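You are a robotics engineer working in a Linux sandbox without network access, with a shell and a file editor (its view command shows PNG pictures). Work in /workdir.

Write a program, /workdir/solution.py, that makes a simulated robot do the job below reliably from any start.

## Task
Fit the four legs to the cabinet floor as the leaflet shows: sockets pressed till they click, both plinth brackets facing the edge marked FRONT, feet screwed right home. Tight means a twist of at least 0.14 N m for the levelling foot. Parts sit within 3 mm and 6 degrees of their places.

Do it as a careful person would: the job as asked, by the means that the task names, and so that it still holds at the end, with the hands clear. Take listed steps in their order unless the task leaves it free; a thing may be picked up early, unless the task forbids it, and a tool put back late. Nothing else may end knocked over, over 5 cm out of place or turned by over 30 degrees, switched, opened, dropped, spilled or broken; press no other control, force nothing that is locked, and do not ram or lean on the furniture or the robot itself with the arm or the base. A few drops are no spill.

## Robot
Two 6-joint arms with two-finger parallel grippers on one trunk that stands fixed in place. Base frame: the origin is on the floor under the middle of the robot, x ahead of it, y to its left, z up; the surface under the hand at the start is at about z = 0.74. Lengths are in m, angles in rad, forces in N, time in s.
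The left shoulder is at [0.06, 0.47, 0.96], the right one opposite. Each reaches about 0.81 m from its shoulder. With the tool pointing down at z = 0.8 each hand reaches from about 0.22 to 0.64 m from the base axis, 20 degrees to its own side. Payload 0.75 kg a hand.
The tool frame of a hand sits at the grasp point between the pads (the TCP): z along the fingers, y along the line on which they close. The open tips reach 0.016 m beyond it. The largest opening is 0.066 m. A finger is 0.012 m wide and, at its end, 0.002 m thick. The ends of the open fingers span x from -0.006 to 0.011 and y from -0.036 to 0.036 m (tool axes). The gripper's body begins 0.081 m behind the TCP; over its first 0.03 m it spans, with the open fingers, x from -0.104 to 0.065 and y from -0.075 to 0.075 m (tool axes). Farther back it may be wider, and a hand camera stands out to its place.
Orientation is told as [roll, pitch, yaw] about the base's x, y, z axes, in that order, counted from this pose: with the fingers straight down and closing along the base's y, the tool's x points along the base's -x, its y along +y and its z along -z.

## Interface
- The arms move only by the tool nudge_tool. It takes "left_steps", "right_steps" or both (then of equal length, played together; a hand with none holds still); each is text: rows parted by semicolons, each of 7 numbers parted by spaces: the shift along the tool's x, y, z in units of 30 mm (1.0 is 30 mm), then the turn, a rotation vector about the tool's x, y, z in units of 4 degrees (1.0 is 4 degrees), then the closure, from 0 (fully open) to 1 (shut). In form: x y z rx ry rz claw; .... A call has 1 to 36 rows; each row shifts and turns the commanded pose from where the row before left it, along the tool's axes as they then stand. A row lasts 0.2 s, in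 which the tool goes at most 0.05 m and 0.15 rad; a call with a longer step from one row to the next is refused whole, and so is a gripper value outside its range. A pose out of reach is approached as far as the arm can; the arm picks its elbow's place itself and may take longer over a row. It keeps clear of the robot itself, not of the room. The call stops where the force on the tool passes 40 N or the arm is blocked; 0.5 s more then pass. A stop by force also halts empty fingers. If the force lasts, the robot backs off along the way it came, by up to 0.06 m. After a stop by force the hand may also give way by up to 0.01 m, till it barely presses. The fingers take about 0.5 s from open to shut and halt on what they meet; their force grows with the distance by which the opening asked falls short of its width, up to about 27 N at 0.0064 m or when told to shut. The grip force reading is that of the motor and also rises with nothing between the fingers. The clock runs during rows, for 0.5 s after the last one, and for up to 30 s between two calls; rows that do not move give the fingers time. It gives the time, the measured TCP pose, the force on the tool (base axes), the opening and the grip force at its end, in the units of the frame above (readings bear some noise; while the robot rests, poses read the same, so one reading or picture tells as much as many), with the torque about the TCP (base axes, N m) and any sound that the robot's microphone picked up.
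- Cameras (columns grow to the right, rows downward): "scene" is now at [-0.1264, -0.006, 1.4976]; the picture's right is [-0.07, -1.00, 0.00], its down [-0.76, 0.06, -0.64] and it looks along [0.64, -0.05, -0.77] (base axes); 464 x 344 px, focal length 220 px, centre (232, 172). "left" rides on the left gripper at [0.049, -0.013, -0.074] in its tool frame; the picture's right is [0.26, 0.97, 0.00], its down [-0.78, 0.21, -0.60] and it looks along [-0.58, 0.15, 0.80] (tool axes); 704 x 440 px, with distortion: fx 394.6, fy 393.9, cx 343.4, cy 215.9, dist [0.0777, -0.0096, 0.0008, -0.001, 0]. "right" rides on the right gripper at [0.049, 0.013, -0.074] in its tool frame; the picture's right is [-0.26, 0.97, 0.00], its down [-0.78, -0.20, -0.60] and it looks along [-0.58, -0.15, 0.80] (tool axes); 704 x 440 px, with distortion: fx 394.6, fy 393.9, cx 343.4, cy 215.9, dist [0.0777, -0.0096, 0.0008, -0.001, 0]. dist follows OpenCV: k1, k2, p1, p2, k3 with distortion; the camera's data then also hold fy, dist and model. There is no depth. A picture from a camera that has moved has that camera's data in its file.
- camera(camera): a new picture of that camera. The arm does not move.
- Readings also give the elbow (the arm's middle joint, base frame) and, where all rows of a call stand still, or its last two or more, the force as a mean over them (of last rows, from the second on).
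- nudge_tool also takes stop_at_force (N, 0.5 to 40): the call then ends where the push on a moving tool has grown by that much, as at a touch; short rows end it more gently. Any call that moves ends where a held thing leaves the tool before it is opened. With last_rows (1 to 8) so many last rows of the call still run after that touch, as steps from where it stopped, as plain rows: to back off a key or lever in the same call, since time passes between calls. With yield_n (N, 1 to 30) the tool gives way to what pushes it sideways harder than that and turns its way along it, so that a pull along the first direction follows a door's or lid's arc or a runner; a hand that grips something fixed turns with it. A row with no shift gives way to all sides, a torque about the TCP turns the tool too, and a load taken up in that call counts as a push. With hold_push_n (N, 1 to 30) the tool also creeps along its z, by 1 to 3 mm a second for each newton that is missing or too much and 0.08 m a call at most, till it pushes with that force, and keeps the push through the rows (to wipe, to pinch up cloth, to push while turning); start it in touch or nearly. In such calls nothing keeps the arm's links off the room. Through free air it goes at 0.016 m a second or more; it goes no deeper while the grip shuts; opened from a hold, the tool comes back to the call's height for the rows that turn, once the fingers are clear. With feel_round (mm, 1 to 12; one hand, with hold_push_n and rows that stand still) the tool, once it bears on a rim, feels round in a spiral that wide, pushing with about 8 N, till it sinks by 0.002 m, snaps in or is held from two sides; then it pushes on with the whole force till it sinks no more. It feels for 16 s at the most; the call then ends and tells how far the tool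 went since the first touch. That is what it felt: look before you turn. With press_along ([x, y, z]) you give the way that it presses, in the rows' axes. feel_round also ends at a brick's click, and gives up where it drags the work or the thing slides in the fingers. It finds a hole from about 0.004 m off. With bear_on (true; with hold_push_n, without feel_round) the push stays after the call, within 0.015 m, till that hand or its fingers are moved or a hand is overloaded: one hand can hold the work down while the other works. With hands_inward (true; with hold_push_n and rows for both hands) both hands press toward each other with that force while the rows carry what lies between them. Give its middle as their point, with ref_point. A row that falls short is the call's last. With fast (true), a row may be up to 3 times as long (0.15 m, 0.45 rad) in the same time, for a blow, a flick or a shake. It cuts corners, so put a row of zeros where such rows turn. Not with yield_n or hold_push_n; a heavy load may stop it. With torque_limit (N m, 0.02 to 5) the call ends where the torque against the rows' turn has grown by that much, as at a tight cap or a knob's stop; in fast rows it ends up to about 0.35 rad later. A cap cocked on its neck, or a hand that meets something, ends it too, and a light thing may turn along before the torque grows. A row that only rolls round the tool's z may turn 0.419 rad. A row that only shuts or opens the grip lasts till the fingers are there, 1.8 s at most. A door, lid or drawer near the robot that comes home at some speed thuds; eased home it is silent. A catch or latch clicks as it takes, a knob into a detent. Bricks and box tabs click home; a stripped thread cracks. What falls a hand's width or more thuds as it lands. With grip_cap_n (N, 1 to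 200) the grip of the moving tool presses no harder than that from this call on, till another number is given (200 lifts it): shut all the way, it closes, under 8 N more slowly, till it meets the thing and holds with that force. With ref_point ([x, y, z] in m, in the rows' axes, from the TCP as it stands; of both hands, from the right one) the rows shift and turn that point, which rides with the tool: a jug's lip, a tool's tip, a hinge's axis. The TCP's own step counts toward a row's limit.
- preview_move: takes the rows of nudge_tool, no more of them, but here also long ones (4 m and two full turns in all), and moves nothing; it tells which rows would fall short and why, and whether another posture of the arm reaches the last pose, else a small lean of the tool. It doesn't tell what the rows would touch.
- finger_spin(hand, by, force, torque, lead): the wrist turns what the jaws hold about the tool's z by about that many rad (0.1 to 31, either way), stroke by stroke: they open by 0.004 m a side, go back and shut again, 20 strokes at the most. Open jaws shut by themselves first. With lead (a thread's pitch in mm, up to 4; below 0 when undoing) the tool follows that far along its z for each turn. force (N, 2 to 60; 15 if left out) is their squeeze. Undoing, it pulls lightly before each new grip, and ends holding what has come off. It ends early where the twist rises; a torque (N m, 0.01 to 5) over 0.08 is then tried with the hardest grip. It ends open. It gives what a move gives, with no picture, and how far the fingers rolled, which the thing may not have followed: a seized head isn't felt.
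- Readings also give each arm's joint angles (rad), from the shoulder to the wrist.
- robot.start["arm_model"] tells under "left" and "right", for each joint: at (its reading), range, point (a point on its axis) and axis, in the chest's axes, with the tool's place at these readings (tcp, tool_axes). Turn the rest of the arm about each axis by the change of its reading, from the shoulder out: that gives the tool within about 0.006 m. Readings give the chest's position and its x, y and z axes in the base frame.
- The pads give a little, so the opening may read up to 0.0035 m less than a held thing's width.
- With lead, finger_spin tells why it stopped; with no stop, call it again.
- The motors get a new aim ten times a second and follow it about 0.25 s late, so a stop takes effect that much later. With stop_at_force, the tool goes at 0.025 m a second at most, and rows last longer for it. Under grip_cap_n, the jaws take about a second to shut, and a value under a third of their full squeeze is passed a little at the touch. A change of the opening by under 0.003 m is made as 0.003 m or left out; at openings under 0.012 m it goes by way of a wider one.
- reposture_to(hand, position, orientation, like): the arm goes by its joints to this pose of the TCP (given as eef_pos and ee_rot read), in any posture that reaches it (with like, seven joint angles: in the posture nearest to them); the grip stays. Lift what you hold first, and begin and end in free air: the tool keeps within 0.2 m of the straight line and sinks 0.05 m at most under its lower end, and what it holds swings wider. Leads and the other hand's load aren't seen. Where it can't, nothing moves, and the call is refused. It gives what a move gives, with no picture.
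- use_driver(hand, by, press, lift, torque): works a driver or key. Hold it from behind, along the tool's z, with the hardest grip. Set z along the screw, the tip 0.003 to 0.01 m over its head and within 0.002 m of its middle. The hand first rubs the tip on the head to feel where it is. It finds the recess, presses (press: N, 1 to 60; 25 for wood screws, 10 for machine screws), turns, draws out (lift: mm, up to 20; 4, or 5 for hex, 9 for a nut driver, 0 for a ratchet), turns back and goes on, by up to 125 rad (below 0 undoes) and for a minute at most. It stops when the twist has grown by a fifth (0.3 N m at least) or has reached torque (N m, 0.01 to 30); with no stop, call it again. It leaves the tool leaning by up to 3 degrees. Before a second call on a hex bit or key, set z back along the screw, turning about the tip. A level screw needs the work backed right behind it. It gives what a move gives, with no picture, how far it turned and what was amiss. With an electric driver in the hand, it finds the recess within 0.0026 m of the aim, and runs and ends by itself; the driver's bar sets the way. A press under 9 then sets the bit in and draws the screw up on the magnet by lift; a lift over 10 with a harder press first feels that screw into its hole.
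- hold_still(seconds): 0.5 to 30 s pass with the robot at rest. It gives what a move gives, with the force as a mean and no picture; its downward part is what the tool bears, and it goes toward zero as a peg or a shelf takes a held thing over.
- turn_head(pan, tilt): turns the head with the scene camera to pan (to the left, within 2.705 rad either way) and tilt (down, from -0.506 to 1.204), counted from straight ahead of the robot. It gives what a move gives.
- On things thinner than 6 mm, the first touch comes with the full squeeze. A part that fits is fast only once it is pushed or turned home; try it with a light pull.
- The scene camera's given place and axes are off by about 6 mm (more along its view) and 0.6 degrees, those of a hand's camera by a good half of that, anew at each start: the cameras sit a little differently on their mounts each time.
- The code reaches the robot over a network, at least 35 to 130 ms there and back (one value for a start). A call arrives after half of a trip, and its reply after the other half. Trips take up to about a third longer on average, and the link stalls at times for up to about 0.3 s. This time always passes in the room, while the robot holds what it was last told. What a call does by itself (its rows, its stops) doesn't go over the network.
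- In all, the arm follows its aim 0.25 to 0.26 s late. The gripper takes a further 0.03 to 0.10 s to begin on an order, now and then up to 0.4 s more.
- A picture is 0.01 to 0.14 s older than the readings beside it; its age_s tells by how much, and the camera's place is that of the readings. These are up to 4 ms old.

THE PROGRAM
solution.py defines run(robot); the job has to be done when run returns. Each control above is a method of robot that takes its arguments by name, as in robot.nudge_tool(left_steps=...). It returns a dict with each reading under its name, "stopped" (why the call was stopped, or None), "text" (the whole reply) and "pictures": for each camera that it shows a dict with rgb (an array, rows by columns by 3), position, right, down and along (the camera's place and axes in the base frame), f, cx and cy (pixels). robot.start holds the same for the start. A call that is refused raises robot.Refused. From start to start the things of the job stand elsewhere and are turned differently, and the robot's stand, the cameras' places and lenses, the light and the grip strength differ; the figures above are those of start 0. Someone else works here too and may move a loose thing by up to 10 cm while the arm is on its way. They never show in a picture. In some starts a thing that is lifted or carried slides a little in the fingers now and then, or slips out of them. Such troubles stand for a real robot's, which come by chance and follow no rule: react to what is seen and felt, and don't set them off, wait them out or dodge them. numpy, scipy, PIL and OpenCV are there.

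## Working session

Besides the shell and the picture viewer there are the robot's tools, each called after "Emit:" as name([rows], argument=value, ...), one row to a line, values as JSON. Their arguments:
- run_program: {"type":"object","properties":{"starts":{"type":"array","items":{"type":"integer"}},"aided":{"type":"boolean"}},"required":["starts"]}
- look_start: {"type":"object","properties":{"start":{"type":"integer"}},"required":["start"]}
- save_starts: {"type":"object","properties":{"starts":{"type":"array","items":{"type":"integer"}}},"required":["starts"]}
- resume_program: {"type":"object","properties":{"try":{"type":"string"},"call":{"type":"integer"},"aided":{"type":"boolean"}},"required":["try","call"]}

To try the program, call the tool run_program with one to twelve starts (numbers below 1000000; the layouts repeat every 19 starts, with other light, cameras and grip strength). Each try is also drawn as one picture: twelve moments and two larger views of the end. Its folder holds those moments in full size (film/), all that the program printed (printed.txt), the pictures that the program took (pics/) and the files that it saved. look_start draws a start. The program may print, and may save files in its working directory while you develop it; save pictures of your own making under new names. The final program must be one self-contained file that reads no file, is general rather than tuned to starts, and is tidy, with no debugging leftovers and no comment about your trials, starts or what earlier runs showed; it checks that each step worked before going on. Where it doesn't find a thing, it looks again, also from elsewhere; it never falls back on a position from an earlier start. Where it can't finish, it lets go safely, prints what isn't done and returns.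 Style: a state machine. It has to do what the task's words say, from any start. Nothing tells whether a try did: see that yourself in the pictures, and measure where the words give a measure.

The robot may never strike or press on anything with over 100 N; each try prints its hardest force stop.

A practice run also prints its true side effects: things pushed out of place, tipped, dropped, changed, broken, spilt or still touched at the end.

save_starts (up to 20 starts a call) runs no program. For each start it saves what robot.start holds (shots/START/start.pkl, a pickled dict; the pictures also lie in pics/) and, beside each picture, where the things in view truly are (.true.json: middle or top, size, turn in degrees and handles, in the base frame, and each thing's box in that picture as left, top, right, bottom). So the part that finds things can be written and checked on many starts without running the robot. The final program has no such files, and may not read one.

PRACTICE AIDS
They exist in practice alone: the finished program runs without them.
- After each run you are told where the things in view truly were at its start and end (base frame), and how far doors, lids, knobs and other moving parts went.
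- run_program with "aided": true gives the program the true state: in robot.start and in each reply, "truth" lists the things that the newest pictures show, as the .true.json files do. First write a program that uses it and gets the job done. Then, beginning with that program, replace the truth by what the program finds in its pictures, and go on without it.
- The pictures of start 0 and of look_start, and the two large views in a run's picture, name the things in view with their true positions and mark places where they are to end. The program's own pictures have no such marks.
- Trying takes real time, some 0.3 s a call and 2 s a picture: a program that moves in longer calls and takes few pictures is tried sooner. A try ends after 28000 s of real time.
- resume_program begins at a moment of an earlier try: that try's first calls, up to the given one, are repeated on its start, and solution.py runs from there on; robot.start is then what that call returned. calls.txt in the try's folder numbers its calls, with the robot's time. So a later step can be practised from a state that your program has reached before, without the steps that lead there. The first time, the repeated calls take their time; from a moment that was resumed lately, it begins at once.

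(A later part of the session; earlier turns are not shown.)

```bash
cd /workdir && cat src/65_worker.py
```

```text
# ----------------------------------------------------------------------------
# The moves and checks that the states of the job share
# ----------------------------------------------------------------------------

# Hand poses for the left arm, mirrored for the right: x, y, z, yaw, tilt.
FLOOR_VIEWS = [(-0.20, 0.11, 0.20, -10, 0), (-0.15, 0.10, 0.13, -35, 0), (-0.12, 0.13, 0.10, -10, 18),
               (-0.15, 0.04, 0.10, 25, 0), (-0.05, 0.14, 0.12, -65, 10)]
STOCK_VIEWS = [(0.27, 0.21, 0.96, 0, 0), (0.27, 0.36, 0.96, 0, 0), (0.45, 0.35, 0.96, 0, 0), (0.45, 0.21, 0.96, 0, 0)]
SIDE_VIEWS = [(-0.075, 0, 0.05, 0, 20), (-0.05, 0.02, 0.06, 0, 10), (-0.09, -0.02, 0.06, 0, 15)]
PARKED = (0.28, 0.36, 0.98, 0, 0)
# The search for a seat: radius in mm, share of the doubt in the part's yaw, push in N.
CIRCLES = [(2, 0, 4), (3.5, 0, 5), (3.5, 0, 7), (5, 0.5, 7), (5, -0.5, 7), (6.5, 1, 7), (6.5, -1, 7)]
EMPTY_HEIGHT = 0.865
MOST_SETBACKS = 40


def view_for(arm, view, origin=np.eye(4)):
    x, y, z, yaw, tilt = view
    return arm.within_reach(origin @ tool_at((x, arm.sign * y, z), arm.sign * yaw * DEG, tilt * DEG), 0.95)


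def view_of(arm, spot, yaw):
    """A pose from which the hand's camera has a spot of the table in the middle of its picture."""
    view = tool_at((0, 0, 0.95), yaw - arm.sign * 15 * DEG)
    middle = arm.sited(arm.lens, view).on_plane(arm.lens.centre, TABLE_HEIGHT)[0]
    view = shifted(view, (*(spot[:2] - middle[:2]), 0))
    return arm.within_reach(shifted(view, (max(0.19 - view[0, 3], 0), 0, 0)), 0.95)


class Dropped(Exception):
    """The part has left the fingers."""


class Stuck(Exception):
    """The job cannot go on."""


class Worker:
    """arm is the arm at work, part what it works on, and grip the tool's pose in that part's frame.
    While the part is carried, holding is the opening at which the fingers took it."""

    def __init__(self, robot):
        self.robot = robot
        self.arms = [Arm(robot, "left"), Arm(robot, "right")]
        self.bench = self.arm = self.part = self.grip = None
        self.holding = self.last_held = None
        self.setbacks = 0

    def setback(self, what):
        print("Setback:", what)
        log("SETBACK", what)  #dbg
        self.setbacks += 1
        if self.setbacks > MOST_SETBACKS:
            raise Stuck("too many setbacks")

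    # Getting about

    def bulk(self):
        """Points on the hand and on what it holds."""
        return np.vstack([HAND, moved(inverse(self.grip), self.part.kind.corners)]) if self.holding else HAND

    def park(self, arm):
        if arm.claw < 1 and (abs(arm.pose[1, 3]) < 0.3 or arm.pose[2, 3] < 0.93):
            arm.move(*way_over(arm, view_for(arm, PARKED), self.bench.terrain(0.016), HAND, EMPTY_HEIGHT))

    def travel(self, arm, target):
        """Takes an arm over everything to the target, after the other one has made way."""
        self.park(self.arms[arm is self.arms[0]])
        path = [target]
        if apart(arm.pose, target) > 0.03 or np.linalg.norm(gap(arm.pose, target)[3:]) > 10 * DEG:
            path = way_over(arm, target, self.bench.terrain(0.016), self.bulk(), 0 if self.holding else EMPTY_HEIGHT)
        path = chaos(self, arm, path)  #dbg
        arrived = arm.move(*path)
        self.check_hold()
        if not arrived:
            self.setback("the %s arm was stopped on its way" % arm.side)
            arm.move(raised(arm.pose, 0.04))
            self.travel(arm, target)

    # Looking

    def overview(self):
        """A picture of the head camera and the floor's pose in it; the head turns till it is found."""
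        for pan, tilt in (None, None), (0, 0.85), (0.25, 0.7), (-0.25, 1.0):
            if pan is not None:
                self.robot.turn_head(pan=pan, tilt=tilt)
            picture = Picture(self.robot.camera(camera="scene")["pictures"]["scene"])
            floor = find_floor(picture)
            if floor is not None:
                return picture, floor
        raise Stuck("the cabinet floor was not found")

    def track_floor(self, arm, picture):
        """Measures the floor in the arm's picture, and tells whether it was there. If not, it is sought anew."""
        bench = self.bench
        bench.survey.loosen(2, 0.6)
        if bench.sight_floor(arm, picture):
            return True
        self.setback("the floor is not where it was")
        self.travel(arm, view_for(arm, PARKED))
        bench.survey.loosen(15, 3, self.overview()[1])
        for view in FLOOR_VIEWS[:2]:
            self.travel(arm, view_for(arm, view, frame(bench.floor[:3, 3] + 0.04 * UP)))
            bench.sight_floor(arm, self.past_part(arm.look()))
        return False

    def past_part(self, picture):
        """The picture of the arm at work, with a screen for what it holds."""
        if self.holding:
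            picture.screens.append((self.part.kind.shape, inverse(self.arm.mount) @ inverse(self.grip), 0.002))
        return picture

    def viewpoint(self, part, behind=0.012):
        """Where the open hand stands clear above a part that it is to take, and has it in full view."""
        target = part.pose @ self.grip
        rise = moved(part.pose, part.kind.corners)[:, 2].max() + 0.016 - moved(target, HAND)[:, 2].min()
        view = target @ frame((behind, 0, -rise))
        view = self.arm.within_reach(raised(view, target[2, 3] + rise - view[2, 3]))
        return raised(view, max(0.014 - self.bench.terrain().clearance(view, HAND), 0))

    def lookout(self, above, place):
        """A pose near the given one from where the camera can well measure a place on the floor."""
        arm, terrain, rated = self.arm, self.bench.terrain(), []
        for turn in (0, 30, -30, 60, -60, 90, -90):
            turned = frame(above[:3, 3], exp_rot(turn * DEG * UP) @ above[:3, :3])
            back = unit(turned[:3, 0] * (1, 1, 0))
            for behind, aside in np.mgrid[0:0.17:0.04, -0.04:0.05:0.04].reshape(2, -1).T:
                view = arm.within_reach(shifted(turned, behind * back + aside * np.cross(UP, back)), 0.96)
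                view = raised(view, max(0.012 - terrain.clearance(view, self.bulk()), 0))
                cost = 10 * apart(view, above) + abs(turn) / 20 + effort(arm, view[None], terrain)[0] / 5
                if self.holding:
                    cost += 60 * max(self.bench.edge + 0.05 - view[0, 3], 0)
                if cost < min([entry[0] for entry in rated], default=np.inf):
                    cost += self.bench.blur(self.past_part(arm.sited(arm.lens, view)), place[:3, 3])
                    rated.append((cost, view))
        log("lookout", [(round(c, 1), round(apart(v, above), 3)) for c, v in sorted(rated, key=lambda e: e[0])[:1]])  #dbg
        return min(rated, key=lambda entry: entry[0], default=(0, above))[1]

    def measure_grip(self, picture):
        """Finds how the part lies between the fingers; it may have slid along them or swung round their line."""
        arm, kind = self.arm, self.part.kind
        pads = transport(self.grip @ frame(PAD))
        spin = transport(frame(moved(self.grip, PAD)))[:, 5] * (4 if kind is BRACKET else 1) * DEG
        for wider in (1, 3):
            sigma = np.r_[2.5e-3 * wider, 0.7e-3, 2.5e-3 * wider, 1 * DEG, 3 * DEG * wider, 0.5 * DEG]
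            doubt = pads @ np.diag(sigma ** 2) @ pads.T + np.outer(spin, spin) * wider
            fit = locate(picture, kind.shape, inverse(arm.mount) @ inverse(self.grip), doubt, 1500 * wider)
            log("held", kind.name, round(fit.match, 2), int(fit.support), f6(gap(inverse(self.grip), arm.mount @ fit.pose)), arm.opening)  #dbg
            if fit.match > 0.7:
                break
        shot(picture, "held", [(kind.shape, fit.pose)])  #dbg
        if fit.match > 0.5:
            self.grip = inverse(arm.mount @ fit.pose)

    def side_view(self, part):
        """Looks from the front for a part on its leg, down in its seat or perched on it, and notes how
        proud it stands. Gives the twist by which it is off its place, or None if it is not there."""
        bench, kind, believed = self.bench, part.kind, part.proud
        arm, turn = self.arms[part.leg[1] < 0], 10 if kind is BRACKET else 1
        for view in SIDE_VIEWS:
            view = view_for(arm, view, bench.floor @ on_leg(part.leg, part.place[2, 3] + kind.centre[2]))
            self.travel(arm, raised(view, max(0.012 - bench.terrain().clearance(view, HAND), 0)))
            picture = arm.look()
            if bench.blur(picture, part.place[:3, 3]) < 10 and not self.track_floor(arm, picture):
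                continue
            sightings = []
            for part.proud, lean in (believed, 0.4), (kind.mouth / 2, 3), (kind.mouth, 5):
                sightings.append(bench.examine(picture, bench.placed(part), spread(1.5 + lean / 3, 5, lean, turn)))
                if sightings[0][0].match > 0.7:
                    break
            fit, seen = max(sightings, key=lambda sighting: sighting[0].match + 0.1 * (sighting is sightings[0]))
            off, part.proud = gap(bench.floor @ part.place, seen), believed
            log("side", kind.name, [round(s[0].match, 2) for s in sightings], int(fit.support), f6(off))  #dbg
            shot(picture, "side", [(kind.shape, fit.pose)])  #dbg
            if fit.match > 0.55 and fit.support > 40:
                part.proud = off[2] * (off[2] > 0.003)
                return off
        return None

    # Taking hold and letting go

    def close_on(self, arm, part, squeeze=FULL_SQUEEZE):
        """Comes down round a part and shuts the fingers; if they do not find it, they open and rise again."""
        target = part.pose @ self.grip
        approach = target @ frame((0, 0, -0.014))
        for _ in range(3):
            arm.move(approach, speed=0.1)
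            if apart(arm.pose, approach) < 0.008:
                arm.line_up(target, PAD, (0.005, 0, 0, 0, 0), 0.002)
                break
        log("close_on", f6(gap(target, arm.pose)), round(part.kind.width(self.grip), 4))  #dbg
        if apart(arm.pose, target) < 0.005:
            arm.grip(0, squeeze)
            if -0.006 < arm.opening - part.kind.width(self.grip) < 0.002:
                return True
        arm.grip(FULL_OPENING)
        arm.move(approach, raised(approach, 0.04), speed=0.1)
        return False

    def take_hold(self, part, arm=None, squeeze=FULL_SQUEEZE):
        """Grips a fitted part as uprightly as an arm can; a foot dead on its axis, for turning."""
        kind, bench = part.kind, self.bench
        grips = np.array([tool_at((0, 0, 0.005), turn * DEG) for turn in ALL_ROUND]) if kind is FOOT else kind.grips
        costs = {one: effort(one, part.pose @ grips, bench.terrain_round(part)) + 2 * kind.misfit(grips)
                 for one in ([arm] if arm else self.arms)}
        self.arm = arm = min(costs, key=lambda one: costs[one].min())
        self.grip = grips[costs[arm].argmin()]
        for _ in range(3 if costs[arm].min() < np.inf else 0):
            self.travel(arm, self.lookout(self.viewpoint(bench.placed(part)), part.place))
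            if self.track_floor(arm, arm.look()):
                self.travel(arm, self.viewpoint(bench.placed(part)))
                if self.close_on(arm, part, squeeze):
                    return True
        return False

    def let_go(self, arm):
        self.holding = None
        arm.grip(FULL_OPENING)
        arm.move(raised(arm.pose, 0.025), speed=0.08)

    def check_hold(self):
        if self.holding:
            if self.arm.opening < self.holding - 0.006:
                raise Dropped
            self.last_held = self.arm.pose[:3, 3]

    # Putting in

    def seek(self, mouth):
        """Brings the part down on the mouth of its seat, and circles it there under a light push till it sinks in."""
        arm, kind, clicks = self.arm, self.part.kind, self.arm.clicks
        tip = moved(inverse(self.grip), (0, 0, kind.corners[:, 2].min()))
        arm.line_up(mouth @ self.grip, tip, [0.011, 0.008, 0.005] + [0.003] * 5, 0.0011)
        self.check_hold()
        arm.anchor(0.75)
        arm.follow(raised(mouth @ self.grip, -0.001))
        depth = 0.0
        for radius, turn, push in CIRCLES:
            ring = ring_points(radius / 1e3, np.arange(8) * np.pi / 4)
            arm.press(*[mouth @ upright(x, y, -0.001 - max(depth, 0), turn * kind.yaw_doubt) @ self.grip
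                        for x, y in [(0, 0), *ring, (0, 0)]], push=push)
            self.check_hold()
            depth = mouth[2, 3] + self.grip[2, 3] - arm.pose[2, 3]
            log("height", f6(np.r_[arm.pose[:3, 3] - (mouth @ self.grip)[:3, 3], gap(mouth @ self.grip, arm.pose)[3:]]), arm.force, arm.clicks)  #dbg
            if depth > min(0.3 * kind.lead, 0.008) or arm.clicks > clicks:
                return True
        return False

    def bear_down(self, target, clicks):
        """Presses harder and harder till a socket clicks, or another part is all the way down."""
        arm, kind = self.arm, self.part.kind
        for push in kind.pushes:
            steady = arm.press(raised(target, max(arm.pose[2, 3] - target[2, 3] - 0.004, 0)), push=push)
            down = arm.pose[2, 3] - target[2, 3] < 0.002
            log("height", f6(np.r_[arm.pose[:3, 3] - target[:3, 3], gap(target, arm.pose)[3:]]), arm.force, arm.clicks)  #dbg
            if not steady or (arm.clicks > clicks if kind is SOCKET else down):
                break
        arm.press(target)
        return down or arm.clicks > clicks
```

```bash
cd /workdir && cat src/60_bench.py src/55_planner.py
```

```text
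# ----------------------------------------------------------------------------
# What is known of the bench
# ----------------------------------------------------------------------------

TABLE_HEIGHT = 0.74


def find_in_scene(picture, shape, rest, spots, yaws, least):
    """The level pose at which a large shape best fits the head camera's picture, or None."""
    doubt = doubt_of(spread(10, 6, 1, 3))
    fits = [locate(picture, shape, inverse(picture.pose) @ pose, doubt, 300, 1)
            for pose in detect(picture, shape, rest, spots, yaws * DEG, 4, 0.05)]
    best = max(fits, key=lambda fit: fit.support, default=None)
    log("scene", [round(fit.match, 2) for fit in fits], best and xyz(picture.pose @ best.pose))  #dbg
    return levelled(picture.pose @ best.pose, rest[2, 3]) if best and best.match > least else None


def find_floor(picture):
    top = TABLE_HEIGHT + FLOOR_THICK
    labels = picture.spots(picture.shows("blue"), top, 0.012)
    return find_in_scene(picture, FLOOR, frame((-np.mean(LABEL_X), 0, top)), labels, np.arange(-90, 90, 5), 0.5)


def find_leaflet(picture):
    spots = np.mgrid[0.55:0.92:0.015, -0.3:0.3:0.015].reshape(2, -1).T
    return find_in_scene(picture, LEAFLET, frame((0, 0, TABLE_HEIGHT)), spots, np.arange(-24, 25, 4), 0.6)


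def find_table_edge(picture, floor):
    """How far ahead the table begins: where the picture darkens most, all the way across, before the floor."""
    xs = np.arange(0.18, floor[0, 3] - FLOOR_HALF[0], 0.002)
    points = np.stack(np.meshgrid(xs, np.arange(-0.5, 0.5, 0.01), TABLE_HEIGHT), -1)[:, :, 0]
    shades = cv2.remap(picture.channel("black")[0], np.float32(picture.project(points)), None, cv2.INTER_LINEAR)
    return xs[2 + np.median(shades[:, 4:] - shades[:, :-4], 0).argmax()]


def distance_to_go(floor, goal):
    """About how far the floor's corners are from where they would be at the goal."""
    return apart(floor, goal) + 0.2 * abs(wrap(yaw_of(goal) - yaw_of(floor)))


class Bench:
    """The floor, the parts that are not in a hand, the rack's pockets and the leaflet."""

    def __init__(self, survey, leaflet, edge):
        self.survey, self.edge = survey, edge
        self.fixtures = [] if leaflet is None else [(LEAFLET, leaflet)]
        self.known, self.pockets = [], []

    @property
    def floor(self):
        return self.survey.floor

    @property
    def table(self):
        return self.floor[2, 3] - FLOOR_THICK

    @property
    def parts(self):
        return [self.placed(part) for part in self.known]

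    def placed(self, part):
        """The part, with its pose brought up to date if it rides on the floor."""
        if part.leg:
            part.pose = self.floor @ raised(part.place, part.proud)
        return part

    def fit_in(self, part, leg, yaw=0.0):
        """Notes that a part has been put into its seat; a foot has its thread still to go."""
        part.leg, part.racked, part.stray, part.proud = leg, False, False, part.kind.thread
        part.place = on_leg(leg, part.kind.seat - part.proud, yaw)
        self.known.append(self.placed(part))

    def loose(self, kind=None):
        return [part for part in self.parts if not part.leg and kind in (None, part.kind)]

    def fitted(self, kind, leg):
        return next((part for part in self.parts if part.kind is kind and part.leg == leg), None)

    def open_legs(self, kind):
        return [leg for leg in kind.legs if not self.fitted(kind, leg)]

    def done(self, kind, leg):
        return any(part.kind is kind and part.leg == leg and part.fast for part in self.known)

    def missing(self):
        return [kind for kind in KINDS if sum(part.kind is kind for part in self.known) < len(kind.legs)]

    def forget(self, point, radius):
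        """Drops what was known of the parts that lie about near a point."""
        self.known = [part for part in self.parts
                      if part.leg or part.racked or np.linalg.norm((part.middle - point)[:2]) > radius]

    def forget_rack(self):
        self.known, self.pockets = [part for part in self.known if not part.racked], []

    def note_rack(self):
        """Takes the pockets from the parts in them. The tubes' square ends are hidden, but turned like the rows."""
        parts = [part for part in self.parts if part.racked]
        if len(parts) >= len(self.pockets):
            ways = [complex(*(a.pose - b.pose)[:2, 3]) for a in parts for b in parts if a is not b and a.kind is b.kind]
            yaw = np.angle(sum(way ** 4 / abs(way) ** 2 for way in ways)) / 4
            self.pockets = [upright(*part.pose[:2, 3], self.table, yaw) for part in parts]
        for part in parts:
            part.pose = upright(*part.pose[:3, 3], yaw_of(self.pockets[0]))

    def terrain(self, margin=0.006, parts=None, floor=True):
        """The heights of all that is known, or of the fixed things and the given parts."""
        things = [(part.kind.shape, part.pose) for part in (self.parts if parts is None else parts)]
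        things += [(POCKET, pocket) for pocket in self.pockets] + self.fixtures + [(FLOOR, self.floor)] * floor
        return Terrain(self.table, things, margin)

    def terrain_round(self, part):
        return self.terrain(parts=[other for other in self.parts if other is not part])

    def on_floor(self, part):
        return np.all(np.abs(moved(inverse(self.floor), part.middle)[:2]) < FLOOR_HALF)

    def work_place(self, arms, legs, origin):
        """The place nearest to its origin at which the floor has these legs in easy reach and over
        the table, and to which it can slide without meeting anything."""
        floor, terrain = self.floor, self.terrain(0.008, self.loose(), floor=False)
        rim = np.vstack(FLOOR.points[:4])[::2] + (0.002 - FLOOR_THICK) * UP
        options = np.mgrid[-0.2:0.001:0.01, -0.1:0.101:0.01, -20:21:4].reshape(3, -1).T
        places = np.array([shifted(origin, (x, y, 0)) @ upright(yaw=yaw * DEG) for x, y, yaw in options])
        tools = np.array([places @ on_leg(leg, FOOT.seat + 0.02) @ tool_at((0, 0, 0)) for leg in legs])
        stretch = np.min([np.linalg.norm(arm.wrist(tools), axis=-1) / arm.span for arm in arms], 0).max(0)
        overhang = self.edge - np.min([(places @ on_leg(leg, 0))[:, 0, 3] for leg in FRONT_LEGS], 0)
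        blocked = sum(terrain.clearance(floor + share * (places - floor), rim) < 0 for share in np.linspace(0.2, 1, 5))
        way = np.hypot(*options.T[:2]) + 0.1 * np.abs(options[:, 2] * DEG)
        best = np.argmin(100 * np.maximum(stretch - 0.935, 0) + 60 * np.maximum(overhang, 0) + 3 * blocked + 10 * way)
        log("work place", options[best], round(stretch[best], 3), blocked[best], round(overhang[best], 3))  #dbg
        return places[best]

    # Measuring in the hands' pictures

    def screened(self, picture, target=None):
        """The picture with screens for what may hide the target, or else the floor."""
        middle, radius, margin = (target.middle, 0.12, 0.0) if target else (self.floor[:3, 3], 0.35, 0.002)
        things = [(part.kind.bulk, part.pose) for part in self.parts
                  if part is not target and np.linalg.norm(part.middle - middle) < radius]
        if target and target.racked:
            things.append((POCKET, levelled(target.pose, self.table)))
        if target and target.stray:
            things += self.fixtures
        screened = copy.copy(picture)
        screened.screens = picture.screens + [(shape, inverse(picture.pose) @ pose, margin) for shape, pose in things]
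        return screened

    def sight_floor(self, arm, picture):
        found = self.survey.sight(arm, self.screened(picture))
        picture.pose = arm.pose @ arm.mount
        return found

    def blur(self, picture, point):
        """How poorly a picture would tell where a point of the floor lies, in mm."""
        pose = inverse(picture.pose) @ self.floor
        outline = Outline(self.screened(picture), FLOOR, pose)
        slopes = pose_slopes(picture, pose, outline.points, outline.normals)[1] @ transport(frame(point))[:, [0, 1, 5]]
        doubt = np.linalg.inv(slopes.T @ slopes / 36 ** 2 + 1e3 * np.eye(3))
        return 1e3 * np.sqrt(np.diag(doubt) @ (1, 1, 0.05 ** 2)) + max(70 - len(slopes), 0) / 2

    def examine(self, picture, part, sigma, count=1500):
        """Fits a part near where it is expected; sigma is the spread of its pose. Gives the fit and its pose."""
        if part.kind.round and abs(part.pose[2, 2]) > np.cos(ERECT):
            sigma = np.r_[sigma[:5], 0.1 * DEG]
        level = transport(frame(part.kind.centre, part.pose[:3, :3].T))
        doubt = level @ doubt_of(sigma) @ level.T
        if part.kind is TUBE and not part.erect:
            doubt[5, 5] += (20 * DEG) ** 2
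        expected = inverse(picture.pose) @ part.pose
        fit = locate(self.screened(picture, part), part.kind.shape, expected, doubt, count, 1 + (count > 500))
        return fit, picture.pose @ fit.pose

    def measure(self, picture, part, shift, count):
        """Corrects the pose of a loose part by up to about so many mm. A stray one that fits poorly
        as it would rest by itself is tried as if it leaned on something."""
        fit, seen = self.examine(picture, part, spread(shift, 0.7, 0.4, 6), count)
        pose = slid(part.pose, seen)
        if part.stray and 0.25 < fit.match < 0.85:
            leaning, seen = self.examine(picture, part, spread(6, 6, 9, 8), 4000)
            log("leaning", part.kind.name, round(fit.match, 2), round(leaning.match, 2), int(leaning.support), xyz(seen))  #dbg
            if leaning.match > max(fit.match + 0.1, 0.72):
                fit, pose = leaning, seen
                if part.kind.round and lean_of(pose) > ERECT:
                    pose = pose @ upright(yaw=np.arctan2(-pose[2, 1], -pose[2, 0]))
        return fit, pose

    def confirm(self, picture, part):
        """Looks for a loose part where it is expected, and corrects its place."""
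        fit, pose = self.measure(picture, part, 8, 1500)
        log("confirm", part.kind.name, round(fit.match, 2), int(fit.support), f6(gap(part.pose, pose)))  #dbg
        shot(picture, part.kind.name, [(part.kind.shape, fit.pose)])  #dbg
        if fit.match < 0.55 or fit.support < 50:
            return False
        part.pose = pose
        return True

    def tenon_turn(self, picture, tube):
        """By how much a standing tube's square end is turned from what is believed; zero if that does not show."""
        picture, pose = self.screened(picture, tube), inverse(picture.pose) @ tube.pose
        fits = [refine(picture, TENON, pose @ upright(yaw=yaw * DEG), doubt_of(spread(0.4, 0.4, 0.1, 0.5)), reaches=(3, 2))
                for yaw in range(-45, 45, 3)]
        best = max(fits, key=lambda fit: fit.match * fit.support)
        log("tenon", round(best.match, 2), int(best.support), f6(gap(pose, best.pose)))  #dbg
        shot(picture, "tenon", [(TENON, best.pose)])  #dbg
        return gap(pose, best.pose)[5] if best.match > 0.7 and best.support > 15 else 0.0

    def candidates(self, picture, kind, strays):
        """Parts of a kind that may be in the picture: as they are laid out, or as strays may come to rest."""
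        mask, ground = picture.shows(kind.shape.colour), self.terrain(0, [])
        stands = [(frame((0, 0, kind.racked)), 0.0, True) if kind.racked else (kind.rests[0], 0.0, False)]
        if strays:
            stands = stands * bool(kind.racked) + [(rest, level, False) for rest in kind.rests
                                                   for level in (0.0, FLOOR_THICK, RACK_TOP)]
        for rest, level, racked in stands:
            rest = raised(rest, self.table + level)
            middle = moved(rest, kind.centre)
            spots = picture.spots(mask, middle[2], 0.004, 0.55)
            if not racked:
                spots = spots[np.abs(ground.under(spots) - self.table - level) < 0.003]
            elif strays and self.pockets:
                spots = spots[np.min([np.linalg.norm(spots - pocket[:2, 3], axis=1) for pocket in self.pockets], 0) < 0.01]
            turns = kind.symmetry if abs(rest[2, 2]) > 0.99 else 1
            yaws = [0.0] if kind.round and turns > 1 else np.arange(0, 360 / turns, 10) * DEG
            for pose in detect(picture, kind.shape, shifted(rest, middle * (-1, -1, 0)), spots, yaws, len(kind.legs) + 2):
                yield Part(kind, pose, racked, stray=strays and not racked)

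    def take_stock(self, picture, strays=False):
        """Adds the parts that the picture shows, where no better seen one is known."""
        for kind in self.missing():
            settled = [part for part in self.parts if part.leg or part.merit > 0.8]
            for part in self.candidates(picture, kind, strays):
                rivals = [other for other in self.parts if np.linalg.norm((other.middle - part.middle)[:2]) < 0.032]
                if any(other in settled for other in rivals):
                    continue
                known, self.known = self.known, [other for other in self.known if other not in rivals]
                fit, part.pose = self.measure(picture, part, 3, 150)
                part.merit = fit.match * min(fit.support / 100, 1)
                found = fit.match > 0.68 and part.merit > max([0.55] + [other.merit for other in rivals])
                self.known = self.known + [part] if found else known
                if found: log("stock", kind.name, part.racked, round(fit.match, 2), int(fit.support), xyz(part.pose))  #dbg
        self.note_rack()
        shot(picture, "stock", [(part.kind.shape, inverse(picture.pose) @ part.pose) for part in self.parts])  #dbg
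        keep("stock", (plain(picture), self.floor, picture.screens[0][1]))  #dbg
# ----------------------------------------------------------------------------
# Choosing grips and ways that the arms can reach without touching anything
# ----------------------------------------------------------------------------

def hand_points():
    """Points on the open hand, with some room to spare round all but the fingertips."""
    points = []
    for share in (0, 0.15, 0.35, 0.6, 1.0):
        xs = np.array([-0.0014, 0.0035, 0.0083]) + share * np.array([-0.021, 0, 0.013])
        ys = FULL_OPENING / 2 + np.array([0, 0.002]) + share * np.array([0.005, 0.024])
        points += [(x, w * y, 0.016 - 0.051 * share) for x in xs for y in ys for w in (1, -1)]
    points += [(x, y, -0.075) for x in np.linspace(-0.108, 0.069, 7) for y in np.linspace(-0.08, 0.08, 6)]
    points += [(x, y, -0.111) for x in (-0.11, 0.071) for y in np.linspace(-0.08, 0.08, 6)]
    points += [(x, y, z) for x, z in ((0.035, -0.056), (0.072, -0.066)) for y in (-0.035, 0, 0.035)]
    points += [(x, y, z) for z in (-0.16, -0.22) for x, y in ring_points(0.06, np.arange(8) * np.pi / 4)]
    return np.array(points)


HAND = hand_points()


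class Terrain:
    """The height of everything on the table, on a grid, with each thing widened by a margin."""
    CELL, CORNER, SIZE = 0.004, np.array([0.0, -0.8]), np.array([280, 400])
    DECK_EDGE, DECK_TOP = 0.175, 0.84

    def __init__(self, table, things, margin):
        heights = np.full(self.SIZE, table, np.float32)
        heights[:round(self.DECK_EDGE / self.CELL)] = self.DECK_TOP
        solids = [moved(pose, corners) for shape, pose in things for corners in shape.corners]
        for corners in sorted(solids, key=lambda corners: corners[:, 2].max()):
            outline = cv2.convexHull(np.ascontiguousarray(self.cells(corners)[:, ::-1]))
            cv2.fillConvexPoly(heights, outline, max(corners[:, 2].max(), table))
        width = 2 * round(margin / self.CELL) + 1
        self.heights = cv2.dilate(heights, cv2.getStructuringElement(cv2.MORPH_ELLIPSE, (width, width)))

    def cells(self, points):
        return np.clip(np.rint((points[..., :2] - self.CORNER) / self.CELL), 0, self.SIZE - 1).astype(np.int32)

    def under(self, points):
        cells = self.cells(points)
        return self.heights[cells[..., 0], cells[..., 1]]

    def clearance(self, poses, points):
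        """For each pose, how high the lowest of its points stands over what is under it."""
        placed = points @ poses[..., :3, :3].swapaxes(-1, -2) + poses[..., None, :3, 3]
        return (placed[..., 2] - self.under(placed)).min(-1)


def effort(arm, tools, terrain):
    """What it costs the arm to work with its tool at each of these poses; endless where it cannot."""
    wrist, (x, y, z) = arm.wrist(tools), np.moveaxis(tools[..., :3, :3], -1, 0)
    stretch = np.linalg.norm(wrist + 0.015 * UP, axis=-1) / arm.span
    outward = unit(wrist * (1, 1, 0))
    rise, fold = np.arcsin(unit(wrist)[..., 2]), np.arccos(np.minimum(stretch, 1))
    slope, shoulder_room = (rise - fold)[..., None], rise + fold - arm.lowest_rise
    forearm = outward * np.cos(slope) + UP * np.sin(slope)
    hinge = np.cross(forearm, z)
    bend = np.sum(hinge * np.cross(UP, outward), -1)
    sway = np.sqrt(np.maximum(np.sum(hinge ** 2, -1) - bend ** 2, 0))
    roll = np.arctan2(np.sum(hinge * x, -1), np.sum(hinge * y, -1))
    lean = np.arccos(np.clip(-z[..., 2], -1, 1))
    cost = (np.maximum(stretch - 0.88, 0) / 0.06) ** 2 + (lean / (20 * DEG)) ** 2 + 0.5 * (roll / (90 * DEG)) ** 2
    cost += (np.maximum(0.5 - bend, 0) / 0.2) ** 2 + (np.maximum(0.11 - shoulder_room, 0) / 0.03) ** 2
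    cost += (np.maximum(np.abs(roll) - 110 * DEG, 0) / (20 * DEG)) ** 2
    fine = (stretch < 0.972) & (stretch > 0.35) & (shoulder_room > 0) & (np.abs(roll) < 150 * DEG)
    fine &= (bend > 0.12 + 0.2 * sway) & (np.sum(forearm * z, -1) > np.cos(arm.limits[1, 4] - 0.2))
    fine[fine] = terrain.clearance(tools[fine], HAND) > 0
    return np.where(fine, cost, np.inf)


class Routes:
    """The cheapest ways for a part into one of the open seats, if need be by way of setting it
    down on the floor and taking it anew: with another grip or hand, or to stand it upright."""
    STOPS = np.mgrid[-0.1:0.05:0.035, -0.035:0.04:0.035].reshape(2, -1).T
    REGRASP = 4.0

    def __init__(self, arms, terrain, edge, kind, floor, legs, toppled):
        self.kind, self.terrain, self.floor = kind, terrain, floor
        turns = np.arange(kind.symmetry) * 2 * np.pi / kind.symmetry
        self.legs = [leg for leg in legs for _ in turns]
        homes = np.array([floor @ on_leg(leg, kind.seat, turn) for leg in legs for turn in turns])
        spots = np.array([floor @ upright(x, y, 0, yaw * DEG) for x, y in self.STOPS for yaw in ALL_ROUND])
        stances = slice(None if toppled else 1)
        released = spots[:, None] @ kind.releases[stances]
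        settled = released @ kind.tipping[stances]
        free = np.minimum(terrain.clearance(released, kind.corners), terrain.clearance(settled, kind.corners)) > -0.001
        released, settled = released[free], settled[free]
        risk = 2 * np.any(np.abs(released - settled) > 0.01, (1, 2)) + 30 * np.maximum(edge + 0.13 - settled[:, 0, 3], 0)
        self.places = np.concatenate([homes, released])
        fitting = {arm: effort(arm, homes[:, None] @ kind.grips, terrain).min(0) + kind.misfit(kind.grips) for arm in arms}
        putting = {arm: effort(arm, released[:, None] @ kind.grips, terrain) for arm in arms}
        taking = {arm: effort(arm, settled[:, None] @ kind.grips, terrain) if toppled else putting[arm] for arm in arms}
        self.onward = {arm: fitting[arm] + kind.awkward for arm in arms}
        for _ in range(5):
            self.to_go = np.min([(taking[arm] + self.onward[arm]).min(1) for arm in arms], 0) + self.REGRASP + risk
            by_stop = {arm: (putting[arm] + self.to_go[:, None]).min(0, initial=np.inf) for arm in arms}
            self.onward = {arm: np.minimum(fitting[arm], by_stop[arm]) + kind.awkward for arm in arms}

    def take(self, pose, terrain, failed):
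        """The cost, arm and grip of the best way to take the part, away from the tool poses that have failed."""
        tools = pose @ self.kind.grips
        doubt = sum(3 * (np.linalg.norm((tools - tool)[:, :3] * (1, 1, 1, 20), axis=(1, 2)) < 0.6) for tool in failed)
        costs = {arm: effort(arm, tools, terrain) + onward + doubt for arm, onward in self.onward.items()}
        arm = min(costs, key=lambda arm: costs[arm].min())
        return costs[arm].min(), arm, self.kind.grips[costs[arm].argmin()]

    def put(self, arm, grip, regrasp):
        """For the part as it is held: the cost of its best place, that place on the floor, and its leg if it is a seat."""
        fitting = np.full(len(self.legs), np.inf if regrasp else self.kind.misfit(grip))
        costs = effort(arm, self.places @ grip, self.terrain) + np.r_[fitting, self.to_go]
        best = costs.argmin()
        return costs[best], inverse(self.floor) @ self.places[best], self.legs[best] if best < len(self.legs) else None


def way_over(arm, target, terrain, points, lowest):
    """Poses that lead up, across and down to the target with the points of the tool clear of everything."""
    start, turning = arm.pose, arm.posture(target) - arm.angles
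    count = int(max(apart(start, target) / 0.038, np.linalg.norm(turning[3:]) / 0.2)) + 1
    path = np.array([frame(start[:3, 3] + share * (target[:3, 3] - start[:3, 3]),
                           arm.true_chain(arm.angles + share * turning)[0][:3, :3]) for share in np.linspace(0, 1, count + 1)])
    height = max((path[:, 2, 3] - terrain.clearance(path, points)).max() + 0.018, lowest)
    path = [arm.within_reach(raised(pose, max(height - pose[2, 3], 0))) for pose in path]
    return path[:1] + path + path[-1:] + [target]
```

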